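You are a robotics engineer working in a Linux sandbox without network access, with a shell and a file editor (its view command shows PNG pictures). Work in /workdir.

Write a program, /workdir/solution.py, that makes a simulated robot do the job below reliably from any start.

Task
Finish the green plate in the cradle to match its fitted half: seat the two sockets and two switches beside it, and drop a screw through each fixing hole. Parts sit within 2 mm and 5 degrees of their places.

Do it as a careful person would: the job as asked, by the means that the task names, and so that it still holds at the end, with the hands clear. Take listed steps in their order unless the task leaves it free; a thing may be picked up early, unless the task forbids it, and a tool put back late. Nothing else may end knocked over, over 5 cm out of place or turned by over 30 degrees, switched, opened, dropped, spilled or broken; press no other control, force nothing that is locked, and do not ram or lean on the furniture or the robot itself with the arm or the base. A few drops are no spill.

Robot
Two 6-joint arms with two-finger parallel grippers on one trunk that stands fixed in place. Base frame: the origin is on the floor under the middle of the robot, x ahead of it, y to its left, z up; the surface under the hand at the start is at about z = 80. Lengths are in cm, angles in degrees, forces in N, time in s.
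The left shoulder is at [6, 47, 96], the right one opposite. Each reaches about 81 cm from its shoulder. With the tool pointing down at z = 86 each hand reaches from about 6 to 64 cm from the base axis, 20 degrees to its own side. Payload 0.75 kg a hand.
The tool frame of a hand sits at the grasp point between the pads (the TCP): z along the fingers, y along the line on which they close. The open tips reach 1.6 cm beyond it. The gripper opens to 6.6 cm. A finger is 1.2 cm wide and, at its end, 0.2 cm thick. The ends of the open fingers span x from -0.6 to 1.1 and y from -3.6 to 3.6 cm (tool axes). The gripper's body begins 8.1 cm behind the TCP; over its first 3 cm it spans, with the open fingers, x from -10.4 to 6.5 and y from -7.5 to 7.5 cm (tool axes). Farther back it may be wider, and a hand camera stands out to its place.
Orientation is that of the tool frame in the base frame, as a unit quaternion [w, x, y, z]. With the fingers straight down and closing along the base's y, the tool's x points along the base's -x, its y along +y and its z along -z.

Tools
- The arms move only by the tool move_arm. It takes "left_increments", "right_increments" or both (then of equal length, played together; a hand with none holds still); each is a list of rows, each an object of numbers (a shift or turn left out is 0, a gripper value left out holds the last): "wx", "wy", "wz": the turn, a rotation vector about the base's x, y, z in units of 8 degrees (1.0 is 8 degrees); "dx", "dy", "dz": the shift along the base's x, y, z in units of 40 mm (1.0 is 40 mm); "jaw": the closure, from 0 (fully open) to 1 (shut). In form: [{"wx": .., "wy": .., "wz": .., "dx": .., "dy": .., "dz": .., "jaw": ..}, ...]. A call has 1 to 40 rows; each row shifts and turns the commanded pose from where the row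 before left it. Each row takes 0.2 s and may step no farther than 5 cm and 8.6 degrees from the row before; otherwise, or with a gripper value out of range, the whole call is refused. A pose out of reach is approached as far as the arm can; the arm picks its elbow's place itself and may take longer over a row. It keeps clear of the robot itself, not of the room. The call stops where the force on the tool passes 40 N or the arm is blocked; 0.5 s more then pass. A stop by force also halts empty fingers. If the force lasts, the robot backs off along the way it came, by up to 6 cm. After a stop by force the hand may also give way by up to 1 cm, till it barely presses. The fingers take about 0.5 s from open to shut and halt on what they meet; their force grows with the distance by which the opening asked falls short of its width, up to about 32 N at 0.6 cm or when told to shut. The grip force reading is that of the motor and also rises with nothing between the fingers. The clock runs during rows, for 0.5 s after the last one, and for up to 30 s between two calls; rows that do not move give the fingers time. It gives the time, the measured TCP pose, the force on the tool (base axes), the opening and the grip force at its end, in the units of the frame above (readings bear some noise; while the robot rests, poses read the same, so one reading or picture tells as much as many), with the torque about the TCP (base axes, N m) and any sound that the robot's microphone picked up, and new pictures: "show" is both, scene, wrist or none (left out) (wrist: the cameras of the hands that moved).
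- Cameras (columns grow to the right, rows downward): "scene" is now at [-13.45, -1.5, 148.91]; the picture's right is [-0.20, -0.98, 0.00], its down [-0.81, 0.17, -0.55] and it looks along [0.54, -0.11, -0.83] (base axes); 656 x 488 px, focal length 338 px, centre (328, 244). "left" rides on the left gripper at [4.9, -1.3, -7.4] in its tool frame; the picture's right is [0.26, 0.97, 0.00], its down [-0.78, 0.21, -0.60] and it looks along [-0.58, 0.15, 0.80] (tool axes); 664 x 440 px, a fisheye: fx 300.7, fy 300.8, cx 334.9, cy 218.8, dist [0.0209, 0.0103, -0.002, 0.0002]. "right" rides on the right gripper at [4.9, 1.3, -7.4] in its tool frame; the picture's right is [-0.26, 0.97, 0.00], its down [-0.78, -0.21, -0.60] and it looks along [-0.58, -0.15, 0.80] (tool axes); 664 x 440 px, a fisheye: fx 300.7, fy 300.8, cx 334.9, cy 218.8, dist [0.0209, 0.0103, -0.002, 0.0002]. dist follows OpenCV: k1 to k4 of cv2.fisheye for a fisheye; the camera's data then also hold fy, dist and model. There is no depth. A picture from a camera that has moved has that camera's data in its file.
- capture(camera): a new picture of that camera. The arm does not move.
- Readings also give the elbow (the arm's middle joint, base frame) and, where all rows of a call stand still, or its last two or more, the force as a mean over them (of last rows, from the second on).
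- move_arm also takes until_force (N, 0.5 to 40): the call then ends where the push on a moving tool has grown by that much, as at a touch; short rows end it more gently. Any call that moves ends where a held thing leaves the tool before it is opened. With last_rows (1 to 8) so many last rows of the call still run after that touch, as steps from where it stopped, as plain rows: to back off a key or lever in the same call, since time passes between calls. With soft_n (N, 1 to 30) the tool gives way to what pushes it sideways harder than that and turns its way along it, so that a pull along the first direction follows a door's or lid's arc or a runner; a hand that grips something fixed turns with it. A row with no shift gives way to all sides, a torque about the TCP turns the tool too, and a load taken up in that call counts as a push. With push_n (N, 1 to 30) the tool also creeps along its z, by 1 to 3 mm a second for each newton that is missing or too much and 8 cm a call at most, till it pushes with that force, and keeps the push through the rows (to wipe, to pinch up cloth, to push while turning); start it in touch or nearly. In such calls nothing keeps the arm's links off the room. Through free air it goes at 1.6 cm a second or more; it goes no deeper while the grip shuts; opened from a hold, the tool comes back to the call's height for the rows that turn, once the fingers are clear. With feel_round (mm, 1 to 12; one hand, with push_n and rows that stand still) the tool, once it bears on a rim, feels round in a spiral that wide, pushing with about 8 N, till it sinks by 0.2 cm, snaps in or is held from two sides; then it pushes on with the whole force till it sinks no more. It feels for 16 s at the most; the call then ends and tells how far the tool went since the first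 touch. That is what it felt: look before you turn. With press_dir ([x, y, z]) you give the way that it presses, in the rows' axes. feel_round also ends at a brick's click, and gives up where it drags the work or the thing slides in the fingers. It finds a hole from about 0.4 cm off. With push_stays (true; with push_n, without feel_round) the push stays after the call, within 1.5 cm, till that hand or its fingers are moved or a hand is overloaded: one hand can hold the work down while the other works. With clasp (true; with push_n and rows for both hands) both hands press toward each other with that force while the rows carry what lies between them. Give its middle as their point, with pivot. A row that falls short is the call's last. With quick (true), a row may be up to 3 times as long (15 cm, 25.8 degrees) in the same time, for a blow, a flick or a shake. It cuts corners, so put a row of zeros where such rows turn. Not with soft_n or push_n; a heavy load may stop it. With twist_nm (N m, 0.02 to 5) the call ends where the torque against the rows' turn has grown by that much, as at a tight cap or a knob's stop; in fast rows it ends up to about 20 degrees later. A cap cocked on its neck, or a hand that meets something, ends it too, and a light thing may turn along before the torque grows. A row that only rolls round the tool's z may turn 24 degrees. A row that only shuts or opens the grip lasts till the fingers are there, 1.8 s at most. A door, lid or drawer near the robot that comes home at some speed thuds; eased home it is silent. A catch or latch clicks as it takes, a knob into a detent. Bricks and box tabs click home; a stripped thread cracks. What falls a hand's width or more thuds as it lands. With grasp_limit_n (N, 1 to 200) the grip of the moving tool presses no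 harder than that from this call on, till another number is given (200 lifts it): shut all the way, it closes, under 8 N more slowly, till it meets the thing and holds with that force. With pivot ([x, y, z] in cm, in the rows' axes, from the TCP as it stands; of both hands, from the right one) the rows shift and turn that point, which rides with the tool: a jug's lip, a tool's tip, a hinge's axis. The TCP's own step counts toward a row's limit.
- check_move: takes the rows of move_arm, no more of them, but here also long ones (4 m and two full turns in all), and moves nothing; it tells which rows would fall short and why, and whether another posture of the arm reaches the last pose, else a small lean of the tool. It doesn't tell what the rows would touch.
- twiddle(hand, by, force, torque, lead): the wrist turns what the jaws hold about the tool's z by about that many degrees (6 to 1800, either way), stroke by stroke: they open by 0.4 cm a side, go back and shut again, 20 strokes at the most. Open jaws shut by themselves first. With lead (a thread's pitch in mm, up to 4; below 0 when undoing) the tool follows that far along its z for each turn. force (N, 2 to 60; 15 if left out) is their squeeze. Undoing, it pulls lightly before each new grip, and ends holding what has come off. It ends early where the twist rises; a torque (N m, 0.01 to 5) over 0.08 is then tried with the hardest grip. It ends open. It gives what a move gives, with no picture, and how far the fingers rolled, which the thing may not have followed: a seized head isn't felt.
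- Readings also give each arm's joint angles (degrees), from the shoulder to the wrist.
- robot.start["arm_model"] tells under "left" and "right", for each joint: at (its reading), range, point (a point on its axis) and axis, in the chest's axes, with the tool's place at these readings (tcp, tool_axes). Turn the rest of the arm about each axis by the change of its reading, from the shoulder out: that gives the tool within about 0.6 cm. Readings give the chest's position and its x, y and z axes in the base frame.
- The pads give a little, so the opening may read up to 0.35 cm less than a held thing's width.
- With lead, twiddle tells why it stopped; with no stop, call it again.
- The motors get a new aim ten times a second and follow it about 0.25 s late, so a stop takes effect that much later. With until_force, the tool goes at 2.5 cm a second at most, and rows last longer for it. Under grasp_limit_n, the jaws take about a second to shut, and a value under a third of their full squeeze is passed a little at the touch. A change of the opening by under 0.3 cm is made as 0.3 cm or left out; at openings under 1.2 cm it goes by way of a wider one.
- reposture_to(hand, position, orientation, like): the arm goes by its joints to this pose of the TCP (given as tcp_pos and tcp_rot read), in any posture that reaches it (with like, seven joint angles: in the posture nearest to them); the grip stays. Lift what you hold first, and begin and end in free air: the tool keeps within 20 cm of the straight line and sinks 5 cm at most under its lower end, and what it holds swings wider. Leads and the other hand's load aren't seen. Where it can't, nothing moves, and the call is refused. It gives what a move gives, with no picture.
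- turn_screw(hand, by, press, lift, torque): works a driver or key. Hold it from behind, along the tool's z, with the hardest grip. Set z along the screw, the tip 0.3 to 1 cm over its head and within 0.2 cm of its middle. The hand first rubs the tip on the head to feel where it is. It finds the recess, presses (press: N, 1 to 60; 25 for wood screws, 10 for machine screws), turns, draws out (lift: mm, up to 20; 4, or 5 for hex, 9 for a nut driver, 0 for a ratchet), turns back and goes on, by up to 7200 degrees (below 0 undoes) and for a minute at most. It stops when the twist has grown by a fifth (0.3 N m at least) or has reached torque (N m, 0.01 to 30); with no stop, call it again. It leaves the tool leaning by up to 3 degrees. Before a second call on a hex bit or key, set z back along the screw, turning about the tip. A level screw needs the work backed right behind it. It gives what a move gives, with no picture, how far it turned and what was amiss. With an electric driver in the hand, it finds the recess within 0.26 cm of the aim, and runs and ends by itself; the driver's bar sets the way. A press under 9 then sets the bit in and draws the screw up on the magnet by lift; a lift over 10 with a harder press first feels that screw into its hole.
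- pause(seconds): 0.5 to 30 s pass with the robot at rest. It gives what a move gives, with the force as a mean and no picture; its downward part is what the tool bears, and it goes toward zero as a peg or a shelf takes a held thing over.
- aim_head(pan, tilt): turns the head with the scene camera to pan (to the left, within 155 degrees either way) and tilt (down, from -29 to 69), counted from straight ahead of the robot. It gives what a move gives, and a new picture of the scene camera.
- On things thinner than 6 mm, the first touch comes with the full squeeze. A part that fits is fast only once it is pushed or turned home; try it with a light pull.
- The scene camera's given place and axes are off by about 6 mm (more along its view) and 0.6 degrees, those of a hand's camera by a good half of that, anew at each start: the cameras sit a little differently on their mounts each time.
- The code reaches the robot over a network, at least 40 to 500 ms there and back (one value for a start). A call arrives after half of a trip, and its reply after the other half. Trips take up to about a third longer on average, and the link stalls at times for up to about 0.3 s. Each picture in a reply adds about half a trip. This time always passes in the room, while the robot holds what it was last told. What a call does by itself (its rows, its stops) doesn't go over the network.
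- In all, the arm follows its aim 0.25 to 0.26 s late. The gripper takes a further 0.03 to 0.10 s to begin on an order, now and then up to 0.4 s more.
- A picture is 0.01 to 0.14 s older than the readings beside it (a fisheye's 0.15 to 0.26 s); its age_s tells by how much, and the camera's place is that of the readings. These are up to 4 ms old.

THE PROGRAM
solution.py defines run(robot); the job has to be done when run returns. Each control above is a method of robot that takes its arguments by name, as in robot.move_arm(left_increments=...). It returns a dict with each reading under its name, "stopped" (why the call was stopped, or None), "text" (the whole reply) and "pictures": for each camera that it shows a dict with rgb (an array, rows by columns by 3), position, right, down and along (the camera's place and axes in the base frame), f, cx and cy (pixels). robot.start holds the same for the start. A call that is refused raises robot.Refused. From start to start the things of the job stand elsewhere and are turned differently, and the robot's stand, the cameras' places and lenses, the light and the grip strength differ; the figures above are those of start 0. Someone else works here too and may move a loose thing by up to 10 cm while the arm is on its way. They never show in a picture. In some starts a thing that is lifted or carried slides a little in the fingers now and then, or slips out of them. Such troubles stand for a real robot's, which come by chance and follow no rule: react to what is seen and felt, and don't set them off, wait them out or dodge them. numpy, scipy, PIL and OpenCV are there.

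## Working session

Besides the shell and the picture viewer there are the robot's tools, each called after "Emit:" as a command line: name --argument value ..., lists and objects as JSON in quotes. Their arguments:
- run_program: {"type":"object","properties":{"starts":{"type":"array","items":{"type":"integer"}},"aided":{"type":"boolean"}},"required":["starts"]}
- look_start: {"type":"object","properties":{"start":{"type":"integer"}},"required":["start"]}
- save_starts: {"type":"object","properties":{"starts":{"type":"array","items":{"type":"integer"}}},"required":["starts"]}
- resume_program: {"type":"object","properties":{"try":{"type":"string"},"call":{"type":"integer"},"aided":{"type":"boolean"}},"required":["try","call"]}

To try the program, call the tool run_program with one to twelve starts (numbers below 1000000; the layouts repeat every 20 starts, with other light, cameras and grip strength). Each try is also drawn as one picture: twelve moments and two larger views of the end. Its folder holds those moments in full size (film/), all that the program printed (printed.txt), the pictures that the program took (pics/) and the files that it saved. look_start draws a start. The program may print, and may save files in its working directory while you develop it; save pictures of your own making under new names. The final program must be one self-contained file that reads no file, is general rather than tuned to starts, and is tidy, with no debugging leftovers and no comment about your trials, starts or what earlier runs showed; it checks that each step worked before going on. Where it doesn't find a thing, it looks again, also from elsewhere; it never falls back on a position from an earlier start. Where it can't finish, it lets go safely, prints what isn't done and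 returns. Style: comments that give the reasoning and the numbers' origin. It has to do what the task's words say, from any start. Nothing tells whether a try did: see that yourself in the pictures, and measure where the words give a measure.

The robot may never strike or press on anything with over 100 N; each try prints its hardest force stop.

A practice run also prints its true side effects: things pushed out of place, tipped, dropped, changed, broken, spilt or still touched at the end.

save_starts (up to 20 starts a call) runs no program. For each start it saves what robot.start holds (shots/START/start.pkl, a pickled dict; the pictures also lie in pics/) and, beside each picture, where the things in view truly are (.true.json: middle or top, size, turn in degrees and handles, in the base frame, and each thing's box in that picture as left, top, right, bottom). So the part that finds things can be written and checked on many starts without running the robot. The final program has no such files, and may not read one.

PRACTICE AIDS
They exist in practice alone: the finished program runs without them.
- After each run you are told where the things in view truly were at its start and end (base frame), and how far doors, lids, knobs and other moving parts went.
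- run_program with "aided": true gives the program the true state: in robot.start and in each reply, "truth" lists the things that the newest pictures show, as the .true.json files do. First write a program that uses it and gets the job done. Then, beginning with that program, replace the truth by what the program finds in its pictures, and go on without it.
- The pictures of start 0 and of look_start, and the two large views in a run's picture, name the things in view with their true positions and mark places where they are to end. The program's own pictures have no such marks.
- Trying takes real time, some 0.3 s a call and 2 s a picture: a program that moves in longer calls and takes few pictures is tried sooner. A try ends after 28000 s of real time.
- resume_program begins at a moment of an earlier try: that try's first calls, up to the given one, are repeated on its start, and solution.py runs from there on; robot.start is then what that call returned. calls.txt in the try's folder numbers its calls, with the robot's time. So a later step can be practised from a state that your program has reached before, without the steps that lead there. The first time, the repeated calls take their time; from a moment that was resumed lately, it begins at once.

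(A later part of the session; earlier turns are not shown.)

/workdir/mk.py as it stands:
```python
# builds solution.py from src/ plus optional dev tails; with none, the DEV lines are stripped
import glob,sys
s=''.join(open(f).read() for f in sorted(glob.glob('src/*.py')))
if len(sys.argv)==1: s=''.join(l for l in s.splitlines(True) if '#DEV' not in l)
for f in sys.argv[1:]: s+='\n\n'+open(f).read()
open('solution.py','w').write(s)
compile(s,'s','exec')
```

Emit:
run_program --starts '[199,197,281,282,283,284,285,286]' --aided true

```text
start 199: the program ran to its end; ended at 852 s after 412 calls; force stops 0; side effects: none; picture: runs/054_start199/film.png
truly, at the start (base frame, cm): six amp socket middle [45.0, 1.0, 81.0], turned -71.0 degrees; fixing screw middle [23.6, -35.9, 80.9], turned -96.0 degrees; fixing screw middle [26.6, -32.2, 80.9], turned 73.0 degrees; piano switch middle [25.2, 11.4, 81.2], turned -63.0 degrees; fixing screw middle [35.7, -55.2, 80.9], turned 132.0 degrees; fixing screw middle [22.4, -42.3, 80.9], turned 7.0 degrees; piano switch middle [59.8, -0.9, 81.2], turned 60.0 degrees; six amp socket middle [29.9, 3.4, 81.0], turned 70.0 degrees; half-fitted plate middle [37.8, -20.0, 82.4], turned -90.0 degrees; cover plate middle [56.8, -38.4, 80.1], turned 164.0 degrees
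truly, at the end (base frame, cm): six amp socket middle [37.8, -31.6, 82.3], turned -90.0 degrees; fixing screw middle [40.1, -28.1, 82.6], turned -4.0 degrees; fixing screw middle [35.5, -28.1, 82.6], turned 102.0 degrees; piano switch middle [37.8, -25.8, 82.5], turned 90.0 degrees; fixing screw middle [40.1, -31.6, 82.6], turned -158.0 degrees; fixing screw middle [35.5, -31.6, 82.6], turned 18.0 degrees; piano switch middle [37.8, -28.1, 82.5], turned 90.0 degrees; fixing screw middle [35.5, -25.8, 82.6], turned -74.0 degrees; fixing screw middle [35.5, -22.3, 82.6], turned -64.0 degrees; six amp socket middle [37.8, -22.3, 82.3], turned -90.0 degrees; fixing screw middle [40.1, -22.3, 82.6], turned -38.0 degrees; fixing screw middle [40.1, -25.8, 82.6], turned -69.0 degrees; half-fitted plate middle [37.8, -20.0, 82.4], turned -90.0 degrees; cover plate middle [56.8, -38.4, 80.1], turned 164.0 degrees; upturned back box middle [75.1, -7.6, 82.3], turned -143.0 degrees; fan regulator knob middle [79.5, -14.7, 86.4], turned to 0.0 degrees (shut 0.0, open 240.0)
truly, parts that move: fan regulator knob turns from 0 (shut) to 240 (open) degrees: 0 at the start, 0 to 0 on the way, 0 at the end; red fan regulator board second rocker turns from -8 (shut) to 8 (open) degrees: -8 at the start, -8 to -8 on the way, -8 at the end; blue switchboard first rocker turns from -8 (shut) to 8 (open) degrees: -8 at the start, -8 to -8 on the way, -8 at the end; red fan regulator board first rocker turns from -8 (shut) to 8 (open) degrees: -8 at the start, -8 to -8 on the way, -8 at the end; blue switchboard second rocker turns from -8 (shut) to 8 (open) degrees: -8 at the start, -8 to -8 on the way, -8 at the end
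VERDICT OK

start 197: the program ran to its end; ended at 1253 s after 475 calls; force stops 0; side effects: none; picture: runs/054_start197/film.png
truly, at the start (base frame, cm): six amp socket middle [42.4, 10.3, 81.0], turned -120.0 degrees; fixing screw middle [28.0, -32.9, 80.9], turned -89.0 degrees; piano switch middle [26.8, 6.2, 81.2], turned 113.0 degrees; piano switch middle [59.5, 8.3, 81.2], turned 163.0 degrees; fixing screw middle [46.6, -26.8, 80.9], turned 43.0 degrees; six amp socket middle [26.5, -4.3, 81.0], turned -68.0 degrees; fixing screw middle [45.5, -48.5, 80.9], turned -116.0 degrees; half-fitted plate middle [37.8, -20.0, 82.4], turned -90.0 degrees
truly, at the end (base frame, cm): six amp socket middle [37.8, -31.6, 82.3], turned -90.0 degrees; fixing screw middle [40.1, -31.6, 82.6], turned -66.0 degrees; fixing screw middle [40.0, -25.8, 82.6], turned -48.0 degrees; piano switch middle [37.7, -25.8, 82.5], turned 90.0 degrees; fixing screw middle [35.5, -25.9, 82.6], turned 47.0 degrees; fixing screw middle [35.5, -28.2, 82.6], turned -134.0 degrees; piano switch middle [37.8, -28.1, 82.5], turned 90.0 degrees; fixing screw middle [35.5, -31.6, 82.6], turned -139.0 degrees; fixing screw middle [40.1, -22.3, 82.6], turned -39.0 degrees; six amp socket middle [37.8, -22.3, 82.3], turned -90.0 degrees; fixing screw middle [35.5, -22.3, 82.6], turned -71.0 degrees; fixing screw middle [40.1, -28.2, 82.6], turned 61.0 degrees; half-fitted plate middle [37.8, -20.0, 82.4], turned -90.0 degrees; cover plate middle [56.8, -38.4, 80.1], turned 164.0 degrees; upturned back box middle [75.1, -7.6, 82.3], turned -143.0 degrees; fan regulator knob middle [79.5, -14.7, 86.4], turned to 0.0 degrees (shut 0.0, open 240.0)
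truly, parts that move: fan regulator knob turns from 0 (shut) to 240 (open) degrees: 0 at the start, 0 to 0 on the way, 0 at the end; red fan regulator board second rocker turns from -8 (shut) to 8 (open) degrees: -8 at the start, -8 to -8 on the way, -8 at the end; red fan regulator board first rocker turns from -8 (shut) to 8 (open) degrees: -8 at the start, -8 to -8 on the way, -8 at the end
339 the screw has slipped
VERDICT OK

start 281: the program ran to its end; ended at 1596 s after 597 calls; force stops 0; side effects: none; picture: runs/054_start281/film.png
truly, at the start (base frame, cm): six amp socket middle [55.8, 3.3, 81.0], turned -116.0 degrees; fixing screw middle [29.1, -42.0, 80.9], turned 72.0 degrees; piano switch middle [24.7, 18.3, 81.2], turned -94.0 degrees; fixing screw middle [23.7, -46.0, 80.9], turned 114.0 degrees; fixing screw middle [29.2, -36.5, 80.9], turned -85.0 degrees; piano switch middle [39.9, 10.5, 81.2], turned 72.0 degrees; six amp socket middle [27.3, 8.7, 81.0], turned 172.0 degrees; half-fitted plate middle [37.8, -15.0, 82.4], turned -90.0 degrees
truly, at the end (base frame, cm): six amp socket middle [37.8, -26.7, 82.3], turned -91.0 degrees; fixing screw middle [40.1, -26.7, 82.6], turned -138.0 degrees; fixing screw middle [40.1, -23.1, 82.6], turned 125.0 degrees; piano switch middle [37.8, -23.2, 82.5], turned -90.0 degrees; fixing screw middle [35.4, -20.9, 82.6], turned 148.0 degrees; fixing screw middle [35.5, -23.2, 82.6], turned -37.0 degrees; piano switch middle [37.7, -20.9, 82.5], turned 90.0 degrees; fixing screw middle [35.5, -17.3, 82.6], turned -61.0 degrees; fixing screw middle [40.0, -20.9, 82.6], turned -63.0 degrees; six amp socket middle [37.7, -17.4, 82.3], turned -91.0 degrees; fixing screw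 middle [40.1, -17.4, 82.6], turned -41.0 degrees; fixing screw middle [35.5, -26.7, 82.6], turned 110.0 degrees; half-fitted plate middle [37.8, -15.0, 82.4], turned -90.0 degrees; cover plate middle [56.8, -33.4, 80.1], turned 164.0 degrees; upturned back box middle [75.1, -2.7, 82.3], turned -143.0 degrees; fan regulator knob middle [79.5, -9.7, 86.4], turned to 0.0 degrees (shut 0.0, open 240.0)
truly, parts that move: fan regulator knob turns from 0 (shut) to 240 (open) degrees: 0 at the start, 0 to 0 on the way, 0 at the end; red fan regulator board second rocker turns from -8 (shut) to 8 (open) degrees: -8 at the start, -8 to -8 on the way, -8 at the end; red fan regulator board first rocker turns from -8 (shut) to 8 (open) degrees: -8 at the start, -8 to -8 on the way, -8 at the end
149 the right arm stopped in row 6 (right hand): the held thing left the tool
195 the right arm stopped in row 28 (right hand): the held thing left the tool
440 the right arm stopped in row 29 (right hand): the held thing left the tool
455 the fingers missed a screw
473 the right arm stopped in row 3 (right hand): the held thing left the tool
488 the fingers missed a screw
533 the right arm stopped in row 14 (right hand): the held thing left the tool
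VERDICT OK

start 282: the program ran to its end; ended at 1021 s after 463 calls; force stops 0; side effects: none; picture: runs/054_start282/film.png
truly, at the start (base frame, cm): six amp socket middle [36.2, 5.6, 81.0], turned -54.0 degrees; fixing screw middle [23.8, -37.0, 80.9], turned 25.0 degrees; fixing screw middle [40.6, -48.0, 80.2], turned -101.0 degrees; piano switch middle [30.9, 20.6, 81.2], turned -67.0 degrees; fixing screw middle [34.8, -38.6, 80.9], turned 76.0 degrees; fixing screw middle [29.3, -43.1, 80.9], turned 51.0 degrees; piano switch middle [34.0, 14.1, 81.2], turned 3.0 degrees; fixing screw middle [41.7, -43.6, 80.2], turned 118.0 degrees; fixing screw middle [36.3, -45.1, 81.7], turned -90.0 degrees; six amp socket middle [26.4, 8.3, 81.0], turned 28.0 degrees; fixing screw middle [36.3, -47.9, 81.7], turned -90.0 degrees; two-socket carton middle [62.2, -89.0, 81.5], turned -126.0 degrees; cover plate middle [56.8, -38.4, 80.1], turned 164.0 degrees; four-switch carton middle [58.7, -93.7, 81.5], turned 54.0 degrees
truly, at the end (base frame, cm): six amp socket middle [37.8, -31.7, 82.3], turned -90.0 degrees; fixing screw middle [35.5, -28.2, 82.6], turned 103.0 degrees; fixing screw middle [40.1, -31.6, 82.6], turned -114.0 degrees; piano switch middle [37.8, -28.2, 82.5], turned -90.0 degrees; fixing screw middle [40.1, -25.8, 82.6], turned 30.0 degrees; fixing screw middle [40.1, -28.2, 82.6], turned 133.0 degrees; piano switch middle [37.8, -25.9, 82.5], turned -89.0 degrees; fixing screw middle [35.5, -31.7, 82.6], turned 131.0 degrees; fixing screw middle [35.4, -22.4, 82.6], turned -66.0 degrees; six amp socket middle [37.8, -22.4, 82.3], turned -90.0 degrees; fixing screw middle [40.0, -22.4, 82.6], turned -99.0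 degrees; fixing screw middle [35.5, -25.9, 82.6], turned 28.0 degrees; half-fitted plate middle [37.8, -20.0, 82.4], turned -90.0 degrees; cover plate middle [56.8, -38.4, 80.1], turned 164.0 degrees; upturned back box middle [75.1, -7.7, 82.3], turned -143.0 degrees; fan regulator knob middle [79.5, -14.7, 86.4], turned to 0.0 degrees (shut 0.0, open 240.0)
truly, parts that move: fan regulator knob turns from 0 (shut) to 240 (open) degrees: 0 at the start, 0 to 0 on the way, 0 at the end; red fan regulator board second rocker turns from -8 (shut) to 8 (open) degrees: -8 at the start, -8 to -8 on the way, -8 at the end
150 the switch is not where it was seen
VERDICT OK

start 283: the program ran to its end; ended at 834 s after 392 calls; force stops 0; side effects: none; picture: runs/054_start283/film.png
truly, at the start (base frame, cm): six amp socket middle [65.1, -10.7, 81.0], turned -55.0 degrees; piano switch middle [38.6, 5.7, 81.2], turned 29.0 degrees; fixing screw middle [50.7, -55.6, 80.9], turned 40.0 degrees; piano switch middle [46.7, 9.6, 81.2], turned 167.0 degrees; fixing screw middle [48.3, -47.1, 80.9], turned -113.0 degrees; fixing screw middle [46.3, -50.1, 81.7], turned -90.0 degrees; six amp socket middle [46.6, -1.6, 81.0], turned -100.0 degrees; half-fitted plate middle [47.8, -25.0, 82.4], turned -90.0 degrees
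truly, at the end (base frame, cm): six amp socket middle [47.8, -36.6, 82.3], turned -90.0 degrees; fixing screw middle [45.5, -30.8, 82.6], turned -15.0 degrees; fixing screw middle [45.5, -27.3, 82.6], turned -109.0 degrees; piano switch middle [47.8, -30.8, 82.5], turned 89.0 degrees; fixing screw middle [50.1, -33.1, 82.6], turned 62.0 degrees; fixing screw middle [50.0, -36.7, 82.6], turned 64.0 degrees; piano switch middle [47.8, -33.1, 82.5], turned 90.0 degrees; fixing screw middle [45.5, -36.6, 82.6], turned -98.0 degrees; fixing screw middle [50.0, -27.3, 82.6], turned -52.0 degrees; six amp socket middle [47.8, -27.3, 82.3], turned -89.0 degrees; fixing screw middle [50.1, -30.9, 82.6], turned -88.0 degrees; fixing screw middle [45.5, -33.2, 82.6], turned -124.0 degrees; half-fitted plate middle [47.8, -25.0, 82.4], turned -90.0 degrees; cover plate middle [66.8, -43.4, 80.1], turned 164.0 degrees; upturned back box middle [85.1, -12.7, 82.3], turned -143.0 degrees; fan regulator knob middle [89.5, -19.7, 86.4], turned to 0.0 degrees (shut 0.0, open 240.0)
truly, parts that move: fan regulator knob turns from 0 (shut) to 240 (open) degrees: 0 at the start, 0 to 0 on the way, 0 at the end; red fan regulator board second rocker turns from -8 (shut) to 8 (open) degrees: -8 at the start, -8 to -8 on the way, -8 at the end; red fan regulator board first rocker turns from -8 (shut) to 8 (open) degrees: -8 at the start, -8 to -8 on the way, -8 at the end; blue switchboard second rocker turns from -8 (shut) to 8 (open) degrees: -8 at the start, -8 to -8 on the way, -8 at the end
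VERDICT OK

start 284: the program ran to its end; ended at 1437 s after 601 calls; force stops 0; side effects: none; picture: runs/054_start284/film.png
truly, at the start (base frame, cm): six amp socket middle [52.1, 3.8, 81.0], turned 164.0 degrees; fixing screw middle [23.1, -37.1, 80.2], turned 66.0 degrees; fixing screw middle [33.3, -45.1, 81.7], turned -90.0 degrees; piano switch middle [35.5, 8.5, 81.2], turned -47.0 degrees; fixing screw middle [30.8, -37.9, 80.2], turned -79.0 degrees; piano switch middle [56.0, 16.7, 81.2], turned -7.0 degrees; six amp socket middle [26.6, 0.4, 81.0], turned -24.0 degrees; fixing screw middle [35.9, -56.8, 80.9], turned -135.0 degrees; half-fitted plate middle [37.8, -20.0, 82.4], turned -90.0 degrees; cover plate middle [56.8, -38.4, 80.1], turned 164.0 degrees
truly, at the end (base frame, cm): six amp socket middle [37.9, -31.6, 82.3], turned -90.0 degrees; fixing screw middle [40.2, -31.6, 82.6], turned -48.0 degrees; fixing screw middle [40.2, -22.2, 82.6], turned -59.0 degrees; piano switch middle [37.9, -25.8, 82.5], turned -90.0 degrees; fixing screw middle [35.6, -31.6, 82.6], turned -22.0 degrees; fixing screw middle [40.1, -28.0, 82.6], turned -169.0 degrees; piano switch middle [37.8, -28.1, 82.5], turned -89.0 degrees; fixing screw middle [35.5, -28.1, 82.6], turned -21.0 degrees; fixing screw middle [35.6, -25.9, 82.6], turned 87.0 degrees; six amp socket middle [37.9, -22.3, 82.3], turned -90.0 degrees; fixing screw middle [35.5, -22.3, 82.6], turned -51.0 degrees; fixing screw middle [40.1, -25.8, 82.6], turned 28.0 degrees; half-fitted plate middle [37.8, -20.0, 82.4], turned -90.0 degrees; cover plate middle [56.8, -38.4, 80.1], turned 164.0 degrees; upturned back box middle [75.1, -7.6, 82.3], turned -143.0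 degrees; fan regulator knob middle [79.5, -14.7, 86.4], turned to 0.0 degrees (shut 0.0, open 240.0)
truly, parts that move: fan regulator knob turns from 0 (shut) to 240 (open) degrees: 0 at the start, 0 to 0 on the way, 0 at the end; red fan regulator board second rocker turns from -8 (shut) to 8 (open) degrees: -8 at the start, -8 to -8 on the way, -8 at the end; red fan regulator board first rocker turns from -8 (shut) to 8 (open) degrees: -8 at the start, -8 to -8 on the way, -8 at the end
189 the right arm stopped in row 7 (right hand): the held thing left the tool
515 the right arm stopped in row 21 (right hand): the held thing left the tool
VERDICT OK

start 285: the program ran to its end; ended at 921 s after 423 calls; force stops 0; side effects: none; picture: runs/054_start285/film.png
truly, at the start (base frame, cm): six amp socket middle [49.9, -12.6, 81.0], turned -56.0 degrees; fixing screw middle [24.8, -36.9, 80.9], turned 179.0 degrees; fixing screw middle [24.4, -51.4, 80.9], turned 131.0 degrees; piano switch middle [29.9, 9.8, 81.2], turned -72.0 degrees; fixing screw middle [40.9, -65.6, 80.9], turned 55.0 degrees; fixing screw middle [31.4, -59.4, 80.9], turned 154.0 degrees; piano switch middle [55.7, -4.5, 81.2], turned 113.0 degrees; fixing screw middle [36.3, -47.3, 81.7], turned -90.0 degrees; six amp socket middle [38.6, 1.1, 81.0], turned 149.0 degrees; fixing screw middle [28.9, -51.8, 80.9], turned 43.0 degrees; half-fitted plate middle [37.8, -25.0, 82.4], turned -90.0 degrees; cover plate middle [56.8, -43.4, 80.1], turned 164.0 degrees; upturned back box middle [75.1, -12.6, 82.3], turned -143.0 degrees
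truly, at the end (base frame, cm): six amp socket middle [37.8, -27.4, 82.3], turned -90.0 degrees; fixing screw middle [35.5, -33.2, 82.6], turned -108.0 degrees; fixing screw middle [40.1, -30.9, 82.6], turned 172.0 degrees; piano switch middle [37.9, -30.9, 82.5], turned -90.0 degrees; fixing screw middle [40.1, -36.6, 82.6], turned 92.0 degrees; fixing screw middle [35.6, -30.9, 82.6], turned -120.0 degrees; piano switch middle [37.8, -33.2, 82.5], turned 90.0 degrees; fixing screw middle [35.5, -27.4, 82.6], turned -24.0 degrees; fixing screw middle [40.1, -27.4, 82.6], turned -16.0 degrees; six amp socket middle [37.8, -36.6, 82.3], turned -89.0 degrees; fixing screw middle [40.1, -33.1, 82.6], turned 136.0 degrees; fixing screw middle [35.5, -36.7, 82.6], turned -78.0 degrees; half-fitted plate middle [37.8, -25.0, 82.4], turned -90.0 degrees; cover plate middle [56.8, -43.4, 80.1], turned 164.0 degrees; upturned back box middle [75.1, -12.6, 82.3], turned -143.0 degrees; fan regulator knob middle [79.5, -19.7, 86.4], turned to 0.0 degrees (shut 0.0, open 240.0)
truly, parts that move: fan regulator knob turns from 0 (shut) to 240 (open) degrees: 0 at the start, 0 to 0 on the way, 0 at the end; red fan regulator board second rocker turns from -8 (shut) to 8 (open) degrees: -8 at the start, -8 to -8 on the way, -8 at the end; red fan regulator board first rocker turns from -8 (shut) to 8 (open) degrees: -8 at the start, -8 to -8 on the way, -8 at the end
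VERDICT OK

start 286: the program ran to its end; ended at 927 s after 408 calls; force stops 0; side effects: none; picture: runs/054_start286/film.png
truly, at the start (base frame, cm): six amp socket middle [43.4, 0.3, 81.0], turned 60.0 degrees; fixing screw middle [24.7, -36.5, 80.9], turned 37.0 degrees; fixing screw middle [22.2, -54.5, 80.9], turned -10.0 degrees; piano switch middle [33.3, 3.9, 81.2], turned -19.0 degrees; fixing screw middle [27.2, -54.5, 80.9], turned 57.0 degrees; piano switch middle [42.8, 12.7, 81.2], turned -135.0 degrees; fixing screw middle [28.8, -39.6, 80.9], turned 111.0 degrees; fixing screw middle [41.2, -46.5, 80.2], turned -169.0 degrees; six amp socket middle [25.9, -8.1, 81.0], turned 148.0 degrees; fixing screw middle [44.3, -48.2, 80.9], turned 151.0 degrees; half-fitted plate middle [37.8, -25.0, 82.4], turned -90.0 degrees; cover plate middle [56.8, -43.4, 80.1], turned 164.0 degrees
truly, at the end (base frame, cm): six amp socket middle [37.7, -36.6, 82.3], turned -89.0 degrees; fixing screw middle [40.0, -33.1, 82.6], turned 85.0 degrees; fixing screw middle [40.0, -36.6, 82.6], turned 18.0 degrees; piano switch middle [37.8, -30.8, 82.5], turned 90.0 degrees; fixing screw middle [40.0, -27.3, 82.6], turned -34.0 degrees; fixing screw middle [35.5, -27.4, 82.6], turned 170.0 degrees; piano switch middle [37.8, -33.1, 82.5], turned -90.0 degrees; fixing screw middle [40.1, -30.8, 82.6], turned 152.0 degrees; fixing screw middle [35.5, -36.7, 82.6], turned 3.0 degrees; six amp socket middle [37.7, -27.4, 82.3], turned -90.0 degrees; fixing screw middle [35.5, -33.0, 82.6], turned 178.0 degrees; fixing screw middle [35.5, -30.8, 82.6], turned -104.0 degrees; half-fitted plate middle [37.8, -25.0, 82.4], turned -90.0 degrees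; cover plate middle [56.8, -43.4, 80.1], turned 164.0 degrees; upturned back box middle [75.1, -12.7, 82.3], turned -143.0 degrees; fan regulator knob middle [79.5, -19.7, 86.4], turned to 0.0 degrees (shut 0.0, open 240.0)
truly, parts that move: fan regulator knob turns from 0 (shut) to 240 (open) degrees: 0 at the start, 0 to 0 on the way, 0 at the end; red fan regulator board second rocker turns from -8 (shut) to 8 (open) degrees: -8 at the start, -8 to -8 on the way, -8 at the end; red fan regulator board first rocker turns from -8 (shut) to 8 (open) degrees: -8 at the start, -8 to -8 on the way, -8 at the end
136 the switch is not where it was seen
VERDICT OK
```

```bash
cd /workdir && cp -r src st/src_054 && python3 mk.py && python3 lint.py; md5sum solution.py; grep -n -i -E "truth|debug|trial|start [0-9]|earlier run|#DEV|open\(|pickle|np\.save|imwrite|practice|runs? showed|in tests?" solution.py | head -20; sed -n 1,80p solution.py
```

```text
attrs only stored []
long []
7e892ceaba48ed16f3d7610f82cbc522  solution.py
import copy
import itertools
from functools import cached_property

import cv2
import numpy as np
from scipy.spatial.transform import Rotation

# Lengths are in cm. A pose is a 4 x 4 matrix. "World" is the base frame as the
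# cameras see it; the arms' readings lie up to 1 cm and 6 degrees off it.
TABLE = 80.0
X, Y, Z = np.eye(3)


# ---------------------------------------------------------------- geometry

def unit(v):
    return v / np.linalg.norm(v, axis=-1, keepdims=True)


def turn(axis, degrees):
    return cv2.Rodrigues(np.radians(degrees) * unit(np.array(axis, float)))[0]


def rotvec(R):
    return Rotation.from_matrix(R).as_rotvec()


def angle(a, b):
    """Degrees between two directions."""
    return np.degrees(np.arccos(np.clip(unit(a) @ unit(b), -1, 1)))


def pose(R=None, p=(0, 0, 0)):
    T = np.eye(4)
    if R is not None:
        T[:3, :3] = R
    T[:3, 3] = p
    return T


def inv(T):
    return pose(T[:3, :3].T, -T[:3, :3].T @ T[:3, 3])


def apply(T, points):
    return np.asarray(points) @ T[:3, :3].T + T[:3, 3]


def shifted(T, by):
    return pose(T[:3, :3], T[:3, 3] + by)


def nudged(T, d):
    """T shifted by d[:3] and turned about its own origin by the rotation vector d[3:]."""
    return pose(cv2.Rodrigues(np.array(d[3:6], float))[0] @ T[:3, :3], T[:3, 3] + d[:3])


def between(A, B):
    """The six numbers d with nudged(A, d) = B."""
    return np.r_[B[:3, 3] - A[:3, 3], rotvec(B[:3, :3] @ A[:3, :3].T)]


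def yaw_of(T):
    return np.degrees(np.arctan2(T[1, 0], T[0, 0]))


def circle(radius, count=12):
    return np.array([turn(Z, 360 * k / count) @ X * radius for k in range(count)])


def motion_matrix(arms):
    """How points at these arms from a pose's origin move with nudged(): n x 3 x 6."""
    J = np.zeros((len(arms), 3, 6))
    J[:, :, :3] = np.eye(3)
    for k, axis in enumerate(np.eye(3)):
        J[:, :, 3 + k] = np.cross(axis, arms)
    return J
```

Emit:
run_program --starts '[1000,1007,1008,1009,1011,1012,1013,1014]'

```text
start 1000: the program ran to its end; ended at 915 s after 424 calls; force stops 0; side effects: none; picture: runs/055_start1000/film.png
truly, at the start (base frame, cm): six amp socket middle [53.3, -0.4, 81.0], turned 172.0 degrees; fixing screw middle [23.8, -28.4, 80.9], turned 98.0 degrees; fixing screw middle [22.2, -32.7, 80.9], turned -166.0 degrees; piano switch middle [37.0, 12.4, 81.2], turned -2.0 degrees; fixing screw middle [27.6, -41.4, 80.9], turned -108.0 degrees; piano switch middle [51.3, 19.0, 81.2], turned -112.0 degrees; six amp socket middle [27.0, 9.4, 81.0], turned -108.0 degrees; half-fitted plate middle [37.8, -10.0, 82.4], turned -90.0 degrees; cover plate middle [56.8, -28.4, 80.1], turned 164.0 degrees
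truly, at the end (base frame, cm): six amp socket middle [37.7, -21.7, 82.3], turned -90.0 degrees; fixing screw middle [35.4, -21.7, 82.6], turned 120.0 degrees; fixing screw middle [40.1, -18.2, 82.6], turned -93.0 degrees; piano switch middle [37.8, -15.9, 82.5], turned -90.0 degrees; fixing screw middle [35.5, -15.9, 82.6], turned -12.0 degrees; fixing screw middle [35.4, -18.2, 82.6], turned 54.0 degrees; piano switch middle [37.7, -18.2, 82.5], turned -90.0 degrees; fixing screw middle [40.1, -15.9, 82.6], turned -74.0 degrees; fixing screw middle [40.0, -21.7, 82.6], turned -8.0 degrees; six amp socket middle [37.7, -12.3, 82.3], turned -90.0 degrees; fixing screw middle [40.0, -12.3, 82.6], turned -44.0 degrees; fixing screw middle [35.4, -12.4, 82.6], turned -35.0 degrees; cover plate middle [56.8, -28.4, 80.1], turned 164.0 degrees
truly, parts that move: fan regulator knob turns from 0 (shut) to 240 (open) degrees: 0 at the start, 0 to 0 on the way, 0 at the end; red fan regulator board second rocker turns from -8 (shut) to 8 (open) degrees: -8 at the start, -8 to -8 on the way, -8 at the end; red fan regulator board first rocker turns from -8 (shut) to 8 (open) degrees: -8 at the start, -8 to -8 on the way, -8 at the end
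All four parts are seated, with a screw in each fixing hole.

start 1007: the program ran to its end; ended at 1258 s after 498 calls; force stops 0; side effects: none; picture: runs/055_start1007/film.png
truly, at the start (base frame, cm): six amp socket middle [54.6, -22.5, 81.0], turned 35.0 degrees; piano switch middle [41.6, -1.3, 81.2], turned -66.0 degrees; piano switch middle [51.0, -8.0, 81.2], turned -166.0 degrees; six amp socket middle [30.7, -15.6, 81.0], turned -83.0 degrees; half-fitted plate middle [42.8, -30.0, 82.4], turned -90.0 degrees
truly, at the end (base frame, cm): six amp socket middle [42.9, -41.7, 82.3], turned -90.0 degrees; piano switch middle [42.8, -35.8, 82.5], turned -90.0 degrees; piano switch middle [42.8, -38.1, 82.5], turned 90.0 degrees; six amp socket middle [42.9, -32.3, 82.3], turned -90.0 degrees; half-fitted plate middle [42.8, -30.0, 82.4], turned -90.0 degrees; cover plate middle [61.8, -48.4, 80.1], turned 164.0 degrees
truly, parts that move: fan regulator knob turns from 0 (shut) to 240 (open) degrees: 0 at the start, 0 to 0 on the way, 0 at the end; red fan regulator board second rocker turns from -8 (shut) to 8 (open) degrees: -8 at the start, -8 to -8 on the way, -8 at the end; red fan regulator board first rocker turns from -8 (shut) to 8 (open) degrees: -8 at the start, -8 to -8 on the way, -8 at the end
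Trying again: the switch is not where it was seen.
All four parts are seated, with a screw in each fixing hole.

start 1008: the program ran to its end; ended at 1165 s after 507 calls; force stops 0; side effects: none; picture: runs/055_start1008/film.png
truly, at the start (base frame, cm): six amp socket middle [57.1, 12.3, 81.0], turned -141.0 degrees; fixing screw middle [35.5, -27.3, 80.9], turned -168.0 degrees; fixing screw middle [43.3, -35.1, 81.7], turned -90.0 degrees; piano switch middle [42.2, 24.9, 81.2], turned 60.0 degrees; fixing screw middle [39.0, -49.8, 80.9], turned -166.0 degrees; fixing screw middle [36.2, -46.1, 80.9], turned -93.0 degrees; piano switch middle [67.6, 14.5, 81.2], turned -38.0 degrees; fixing screw middle [50.7, -41.0, 80.2], turned -90.0 degrees; fixing screw middle [46.3, -35.1, 81.7], turned -90.0 degrees; six amp socket middle [43.7, 13.2, 81.0], turned 84.0 degrees; fixing screw middle [50.0, -36.3, 80.9], turned 64.0 degrees; fixing screw middle [51.4, -44.4, 80.2], turned -96.0 degrees; half-fitted plate middle [47.8, -10.0, 82.4], turned -90.0 degrees; cover plate middle [66.8, -28.4, 80.1], turned 164.0 degrees
truly, at the end (base frame, cm): six amp socket middle [47.8, -21.6, 82.3], turned -90.0 degrees; piano switch middle [47.7, -15.9, 82.5], turned -90.0 degrees; piano switch middle [47.7, -18.1, 82.5], turned -89.0 degrees; six amp socket middle [47.7, -12.3, 82.3], turned -89.0 degrees; cover plate middle [66.8, -28.4, 80.1], turned 164.0 degrees
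truly, parts that move: fan regulator knob turns from 0 (shut) to 240 (open) degrees: 0 at the start, 0 to 0 on the way, 0 at the end; red fan regulator board second rocker turns from -8 (shut) to 8 (open) degrees: -8 at the start, -8 to -8 on the way, -8 at the end; red fan regulator board first rocker turns from -8 (shut) to 8 (open) degrees: -8 at the start, -8 to -8 on the way, -8 at the end
Trying again: the socket is not where it was seen.
All four parts are seated, with a screw in each fixing hole.

start 1009: the program ran to its end; ended at 1446 s after 610 calls; force stops 0; side effects: none; picture: runs/055_start1009/film.png
truly, at the start (base frame, cm): six amp socket middle [48.6, -3.4, 81.0], turned -93.0 degrees; fixing screw middle [46.1, -25.6, 80.9], turned -83.0 degrees; piano switch middle [29.9, 7.4, 81.2], turned 49.0 degrees; piano switch middle [45.9, 10.6, 81.2], turned -105.0 degrees; six amp socket middle [39.1, 4.1, 81.0], turned -179.0 degrees; half-fitted plate middle [37.8, -20.0, 82.4], turned -90.0 degrees
truly, at the end (base frame, cm): six amp socket middle [37.8, -31.7, 82.3], turned -90.0 degrees; fixing screw middle [35.5, -28.1, 82.6], turned -27.0 degrees; piano switch middle [37.7, -25.9, 82.5], turned 90.0 degrees; fixing screw middle [35.4, -22.4, 82.6], turned -55.0 degrees; piano switch middle [37.8, -28.1, 82.5], turned -90.0 degrees; fixing screw middle [35.5, -31.7, 82.6], turned 98.0 degrees; six amp socket middle [37.7, -22.4, 82.3], turned -90.0 degrees; fixing screw middle [35.5, -25.9, 82.6], turned -161.0 degrees; cover plate middle [56.8, -38.4, 80.1], turned 164.0 degrees; half-fitted plate middle [37.8, -20.0, 82.4], turned -90.0 degrees; cover plate middle [73.5, -43.2, 84.7], turned -127.0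 degrees
truly, parts that move: fan regulator knob turns from 0 (shut) to 240 (open) degrees: 0 at the start, 0 to 0 on the way, 0 at the end; red fan regulator board second rocker turns from -8 (shut) to 8 (open) degrees: -8 at the start, -8 to -8 on the way, -8 at the end; red fan regulator board first rocker turns from -8 (shut) to 8 (open) degrees: -8 at the start, -8 to -8 on the way, -8 at the end
Trying again: the socket is not where it was seen.
Trying again: no loose screw was in view.
Trying again: there is no free side of the block to turn the screw against.
Trying again: a screw does not go into its hole.
All four parts are seated, with a screw in each fixing hole.

start 1011: the program ran to its end; ended at 972 s after 429 calls; force stops 0; side effects: none; picture: runs/055_start1011/film.png
truly, at the start (base frame, cm): six amp socket middle [40.5, 1.6, 81.0], turned -103.0 degrees; fixing screw middle [24.6, -37.2, 80.9], turned -73.0 degrees; piano switch middle [26.6, 7.3, 81.2], turned 6.0 degrees; fixing screw middle [25.0, -51.1, 80.9], turned -12.0 degrees; piano switch middle [45.6, 14.8, 81.2], turned -120.0 degrees; fixing screw middle [43.4, -41.4, 80.2], turned -62.0 degrees; six amp socket middle [25.9, -3.1, 81.0], turned 54.0 degrees; half-fitted plate middle [37.8, -20.0, 82.4], turned -90.0 degrees
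truly, at the end (base frame, cm): six amp socket middle [37.7, -31.6, 82.3], turned -91.0 degrees; piano switch middle [37.8, -25.9, 82.5], turned 91.0 degrees; fixing screw middle [35.5, -22.4, 82.6], turned 137.0 degrees; piano switch middle [37.8, -28.1, 82.5], turned -90.0 degrees; fixing screw middle [35.4, -31.7, 82.6], turned -44.0 degrees; six amp socket middle [37.8, -22.4, 82.3], turned -89.0 degrees; fixing screw middle [35.5, -25.9, 82.6], turned 175.0 degrees; fixing screw middle [35.5, -28.1, 82.6], turned -78.0 degrees; cover plate middle [56.8, -38.4, 80.1], turned 164.0 degrees; half-fitted plate middle [37.8, -20.0, 82.4], turned -90.0 degrees; cover plate middle [73.5, -43.2, 84.7], turned -127.0 degrees
truly, parts that move: fan regulator knob turns from 0 (shut) to 240 (open) degrees: 0 at the start, 0 to 0 on the way, 0 at the end; red fan regulator board second rocker turns from -8 (shut) to 8 (open) degrees: -8 at the start, -8 to -8 on the way, -8 at the end
Trying again: out of the right arm's reach.
All four parts are seated, with a screw in each fixing hole.

start 1012: the program ran to its end; ended at 961 s after 437 calls; force stops 0; side effects: none; picture: runs/055_start1012/film.png
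truly, at the start (base frame, cm): six amp socket middle [41.4, 2.5, 81.0], turned 151.0 degrees; fixing screw middle [27.0, -56.1, 80.9], turned 90.0 degrees; piano switch middle [32.7, 12.2, 81.2], turned -73.0 degrees; fixing screw middle [23.9, -40.1, 80.9], turned 174.0 degrees; piano switch middle [52.0, 11.8, 81.2], turned 96.0 degrees; fixing screw middle [30.6, -36.2, 80.9], turned -120.0 degrees; fixing screw middle [30.6, -46.2, 80.9], turned 60.0 degrees; six amp socket middle [25.5, -7.5, 81.0], turned -39.0 degrees; fixing screw middle [26.4, -49.3, 80.9], turned -15.0 degrees; half-fitted plate middle [37.8, -25.0, 82.4], turned -90.0 degrees
truly, at the end (base frame, cm): six amp socket middle [37.7, -36.6, 82.3], turned -90.0 degrees; fixing screw middle [35.5, -33.1, 82.6], turned 158.0 degrees; piano switch middle [37.8, -30.8, 82.5], turned -90.0 degrees; piano switch middle [37.8, -33.1, 82.5], turned 89.0 degrees; fixing screw middle [35.4, -27.3, 82.6], turned -98.0 degrees; six amp socket middle [37.7, -27.3, 82.3], turned -90.0 degrees; fixing screw middle [35.5, -30.8, 82.6], turned 104.0 degrees; cover plate middle [56.8, -43.4, 80.1], turned 164.0 degrees; half-fitted plate middle [37.8, -25.0, 82.4], turned -90.0 degrees; cover plate middle [73.5, -48.2, 84.7], turned -127.0 degrees
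truly, parts that move: fan regulator knob turns from 0 (shut) to 240 (open) degrees: 0 at the start, 0 to 0 on the way, 0 at the end; red fan regulator board second rocker turns from -8 (shut) to 8 (open) degrees: -8 at the start, -8 to -8 on the way, -8 at the end; red fan regulator board first rocker turns from -8 (shut) to 8 (open) degrees: -8 at the start, -8 to -8 on the way, -8 at the end
All four parts are seated, with a screw in each fixing hole.

start 1013: the program ran to its end; ended at 999 s after 465 calls; force stops 0; side effects: none; picture: runs/055_start1013/film.png
truly, at the start (base frame, cm): six amp socket middle [41.4, 2.2, 81.0], turned 91.0 degrees; fixing screw middle [34.7, -33.1, 80.9], turned -65.0 degrees; fixing screw middle [28.7, -35.0, 80.9], turned -32.0 degrees; piano switch middle [33.6, 11.3, 81.2], turned -57.0 degrees; piano switch middle [56.9, 10.0, 81.2], turned -168.0 degrees; fixing screw middle [41.3, -42.3, 81.7], turned -90.0 degrees; fixing screw middle [44.9, -46.0, 80.9], turned 124.0 degrees; six amp socket middle [33.4, 2.4, 81.0], turned -38.0 degrees; half-fitted plate middle [42.8, -20.0, 82.4], turned -90.0 degrees
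truly, at the end (base frame, cm): six amp socket middle [42.8, -31.6, 82.3], turned -91.0 degrees; fixing screw middle [40.5, -22.4, 82.6], turned -26.0 degrees; piano switch middle [42.8, -25.9, 82.5], turned -90.0 degrees; piano switch middle [42.8, -28.1, 82.5], turned 89.0 degrees; six amp socket middle [42.8, -22.3, 82.3], turned -89.0 degrees; cover plate middle [61.8, -38.4, 80.1], turned 164.0 degrees; half-fitted plate middle [42.8, -20.0, 82.4], turned -90.0 degrees
truly, parts that move: fan regulator knob turns from 0 (shut) to 240 (open) degrees: 0 at the start, 0 to 0 on the way, 0 at the end; red fan regulator board second rocker turns from -8 (shut) to 8 (open) degrees: -8 at the start, -8 to -8 on the way, -8 at the end; red fan regulator board first rocker turns from -8 (shut) to 8 (open) degrees: -8 at the start, -8 to -8 on the way, -8 at the end
Trying again: a screw is not down in its hole.
All four parts are seated, with a screw in each fixing hole.

start 1014: the program ran to its end; ended at 1146 s after 506 calls; force stops 0; side effects: none; picture: runs/055_start1014/film.png
truly, at the start (base frame, cm): six amp socket middle [44.0, 16.9, 81.0], turned -85.0 degrees; fixing screw middle [30.7, -24.5, 80.9], turned 89.0 degrees; piano switch middle [31.5, 26.8, 81.2], turned -116.0 degrees; fixing screw middle [35.5, -37.9, 80.2], turned 156.0 degrees; piano switch middle [51.3, 22.6, 81.2], turned -20.0 degrees; six amp socket middle [33.5, 15.8, 81.0], turned -74.0 degrees; half-fitted plate middle [42.8, -10.0, 82.4], turned -90.0 degrees; cover plate middle [61.8, -28.4, 80.1], turned 164.0 degrees
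truly, at the end (base frame, cm): six amp socket middle [42.8, -21.7, 82.3], turned -90.0 degrees; piano switch middle [42.8, -15.8, 82.5], turned -90.0 degrees; piano switch middle [42.8, -18.2, 82.5], turned -90.0 degrees; fixing screw middle [40.4, -12.3, 82.6], turned -50.0 degrees; fixing screw middle [40.5, -15.8, 82.6], turned -102.0 degrees; six amp socket middle [42.7, -12.4, 82.3], turned -90.0 degrees; fixing screw middle [45.1, -15.8, 82.6], turned -133.0 degrees; fixing screw middle [40.5, -18.2, 82.6], turned -106.0 degrees; cover plate middle [61.8, -28.4, 80.1], turned 164.0 degrees
truly, parts that move: fan regulator knob turns from 0 (shut) to 240 (open) degrees: 0 at the start, 0 to 0 on the way, 0 at the end; red fan regulator board second rocker turns from -8 (shut) to 8 (open) degrees: -8 at the start, -8 to -8 on the way, -8 at the end; red fan regulator board first rocker turns from -8 (shut) to 8 (open) degrees: -8 at the start, -8 to -8 on the way, -8 at the end
All four parts are seated, with a screw in each fixing hole.
```

View /workdir/runs/055_start1007/film.png

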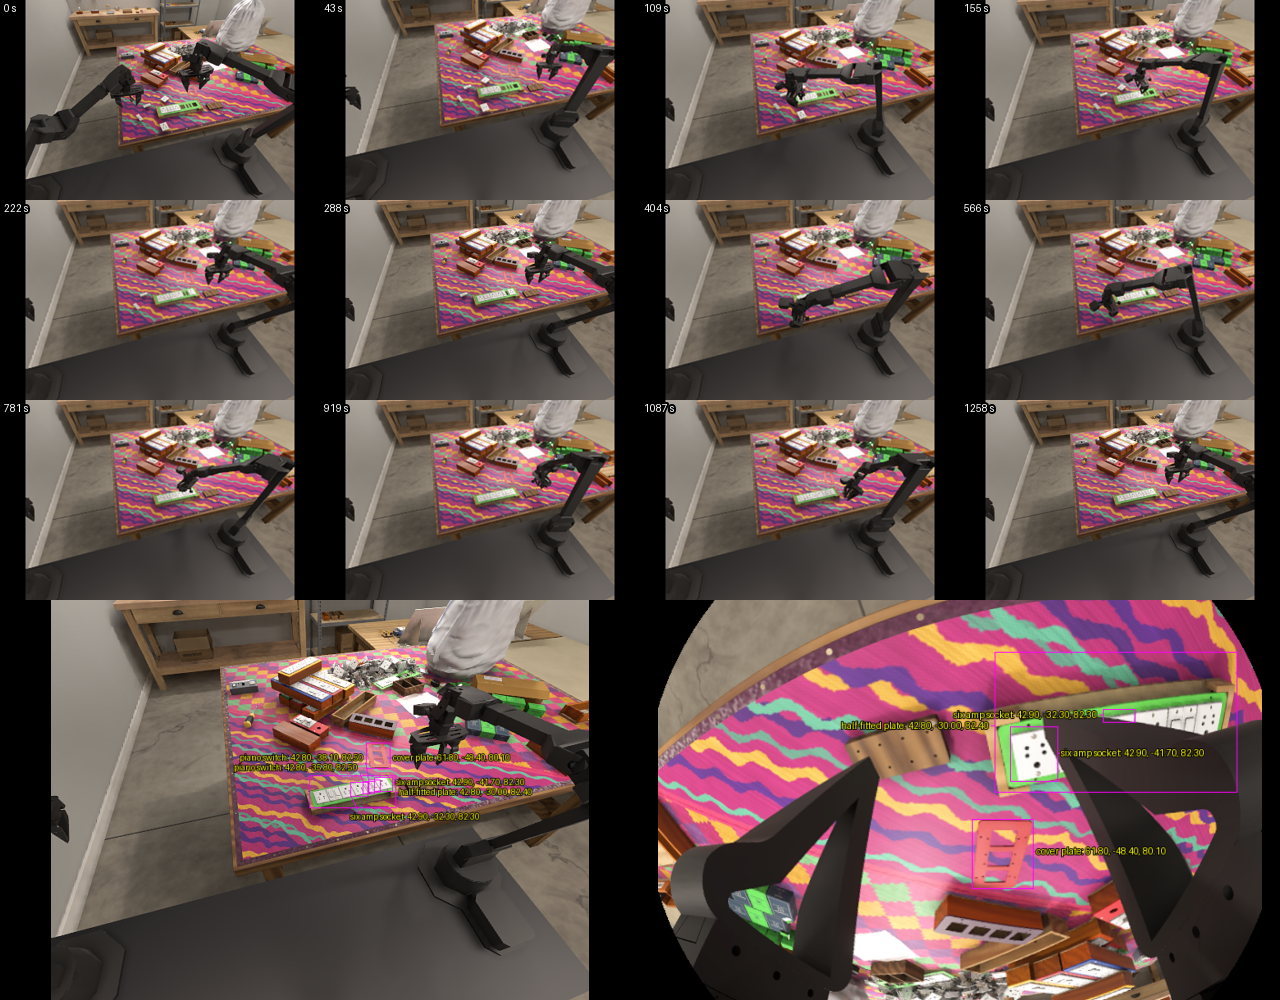

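```bash
cd /workdir && for d in runs/055_*; do echo $d; ls $d | tr '\n' ' '; ls $d/pics | tail -6 | tr '\n' ' '; ls $d/film | tail -3 | tr '\n' ' '; echo; done; tail -8 runs/055_start1007/calls.txt | cut -c1-200; sed -n '/^class Job/,$p' solution.py
```

```text
runs/055_start1000
calls.txt film film.png pics printed.txt solution.py 461_right.json 461_right.png 463_right.json 463_right.png 466_right.json 466_right.png 09_696s.png 10_818s.png 11_915s.png 
runs/055_start1007
calls.txt film film.png pics printed.txt solution.py 544_right.json 544_right.png 546_right.json 546_right.png 548_right.json 548_right.png 09_919s.png 10_1087s.png 11_1258s.png 
runs/055_start1008
calls.txt film film.png pics printed.txt solution.py 549_right.json 549_right.png 551_right.json 551_right.png 553_right.json 553_right.png 09_881s.png 10_1033s.png 11_1165s.png 
runs/055_start1009
calls.txt film film.png pics printed.txt solution.py 660_right.json 660_right.png 662_right.json 662_right.png 664_right.json 664_right.png 09_1010s.png 10_1261s.png 11_1446s.png 
runs/055_start1011
calls.txt film film.png pics printed.txt solution.py 470_right.json 470_right.png 472_right.json 472_right.png 474_right.json 474_right.png 09_751s.png 10_837s.png 11_972s.png 
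runs/055_start1012
calls.txt film film.png pics printed.txt solution.py 480_right.json 480_right.png 482_right.json 482_right.png 484_right.json 484_right.png 09_725s.png 10_850s.png 11_961s.png 
runs/055_start1013
calls.txt film film.png pics printed.txt solution.py 509_right.json 509_right.png 511_right.json 511_right.png 513_right.json 513_right.png 09_754s.png 10_886s.png 11_999s.png 
runs/055_start1014
calls.txt film film.png pics printed.txt solution.py 548_right.json 548_right.png 550_right.json 550_right.png 552_right.json 552_right.png 09_836s.png 10_979s.png 11_1146s.png 
491 1240.9 s move_arm
492 1243.6 s move_arm
493 1243.9 s capture
494 1248.5 s move_arm
495 1248.8 s capture
496 1252.6 s move_arm
497 1252.9 s capture
498 1257.9 s move_arm
class Job:
    def __init__(self, robot):
        self.place = Workplace(robot)
        self.parts, self.screws = PartWork(self.place), ScrewWork(self.place)
        self.troubles = Trouble, robot.Refused
        self.surveyed = False

    def persist(self, step, left, allowed):
        """Repeats a step while something is left for it, unless it fails so often."""
        for _ in range(4 * allowed):
            if not left():
                return
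            try:
                step()
            except self.troubles as trouble:
                self.free_hands()
                allowed -= 1
                if allowed == 0:
                    raise
                print(f"Trying again: {trouble}.")
        if left():
            raise Trouble("the work does not get on")

    def free_hands(self):
        """Sets down what a hand still holds, and lifts the hands clear."""
        for arm in (self.place.left, self.place.right):
            if isinstance(arm.holds, Part):
                self.parts.lost = arm.hand[:3, 3]
            elif arm.holds is not None:
                self.screws.lost = arm.hand[:3, 3]
            if arm.opening < 0.1:
                arm.holds = None
            rise = PLATE_TOP + 3 - arm.hand[2, 3]
            if arm.holds is None and arm.jaw > 0.9:
                arm.release(arm.opening + 1.2, max(rise, 0.5))
            elif rise > 0:
                arm.line(shifted(arm.hand, rise * Z), pace=0.7, free=False)
            try:
                if isinstance(arm.holds, Part):
                    self.parts.set_down(arm, arm.holds)
                elif arm.holds is not None:
                    self.screws.set_down()
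            except self.troubles as trouble:
                print(f"Letting go: {trouble}.")
                arm.release(arm.opening + 1.2)

    def survey(self):
        self.screws.spot(self.place.survey())
        self.surveyed = True

    def do(self):
        self.persist(self.survey, lambda: not self.surveyed, 3)
        self.persist(self.parts.step, lambda: self.place.empty, 10)
        for _ in range(3):
            self.persist(self.screws.step, lambda: self.screws.open, 12)
            self.screws.review()
            if not self.screws.open:
                return

    def finish(self):
        """Takes the hands away and tells what is not done."""
        place = self.place
        for arm in (place.right, place.left):
            try:
                place.park(arm)
            except self.troubles as trouble:
                print(f"The {arm.side} hand stays where it is: {trouble}.")
        if place.empty or self.screws.open:
            kinds = [kind for kind, _ in place.empty]
            print(f"Not done: {kinds.count('socket')} socket(s), {kinds.count('switch')} switch(es), "
                  f"{len(self.screws.open)} screw(s).")
        else:
            print("All four parts are seated, with a screw in each fixing hole.")


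def run(robot):
    job = Job(robot)
    try:
        job.do()
    except job.troubles as trouble:
        print(f"Giving up: {trouble}.")
    job.finish()
```

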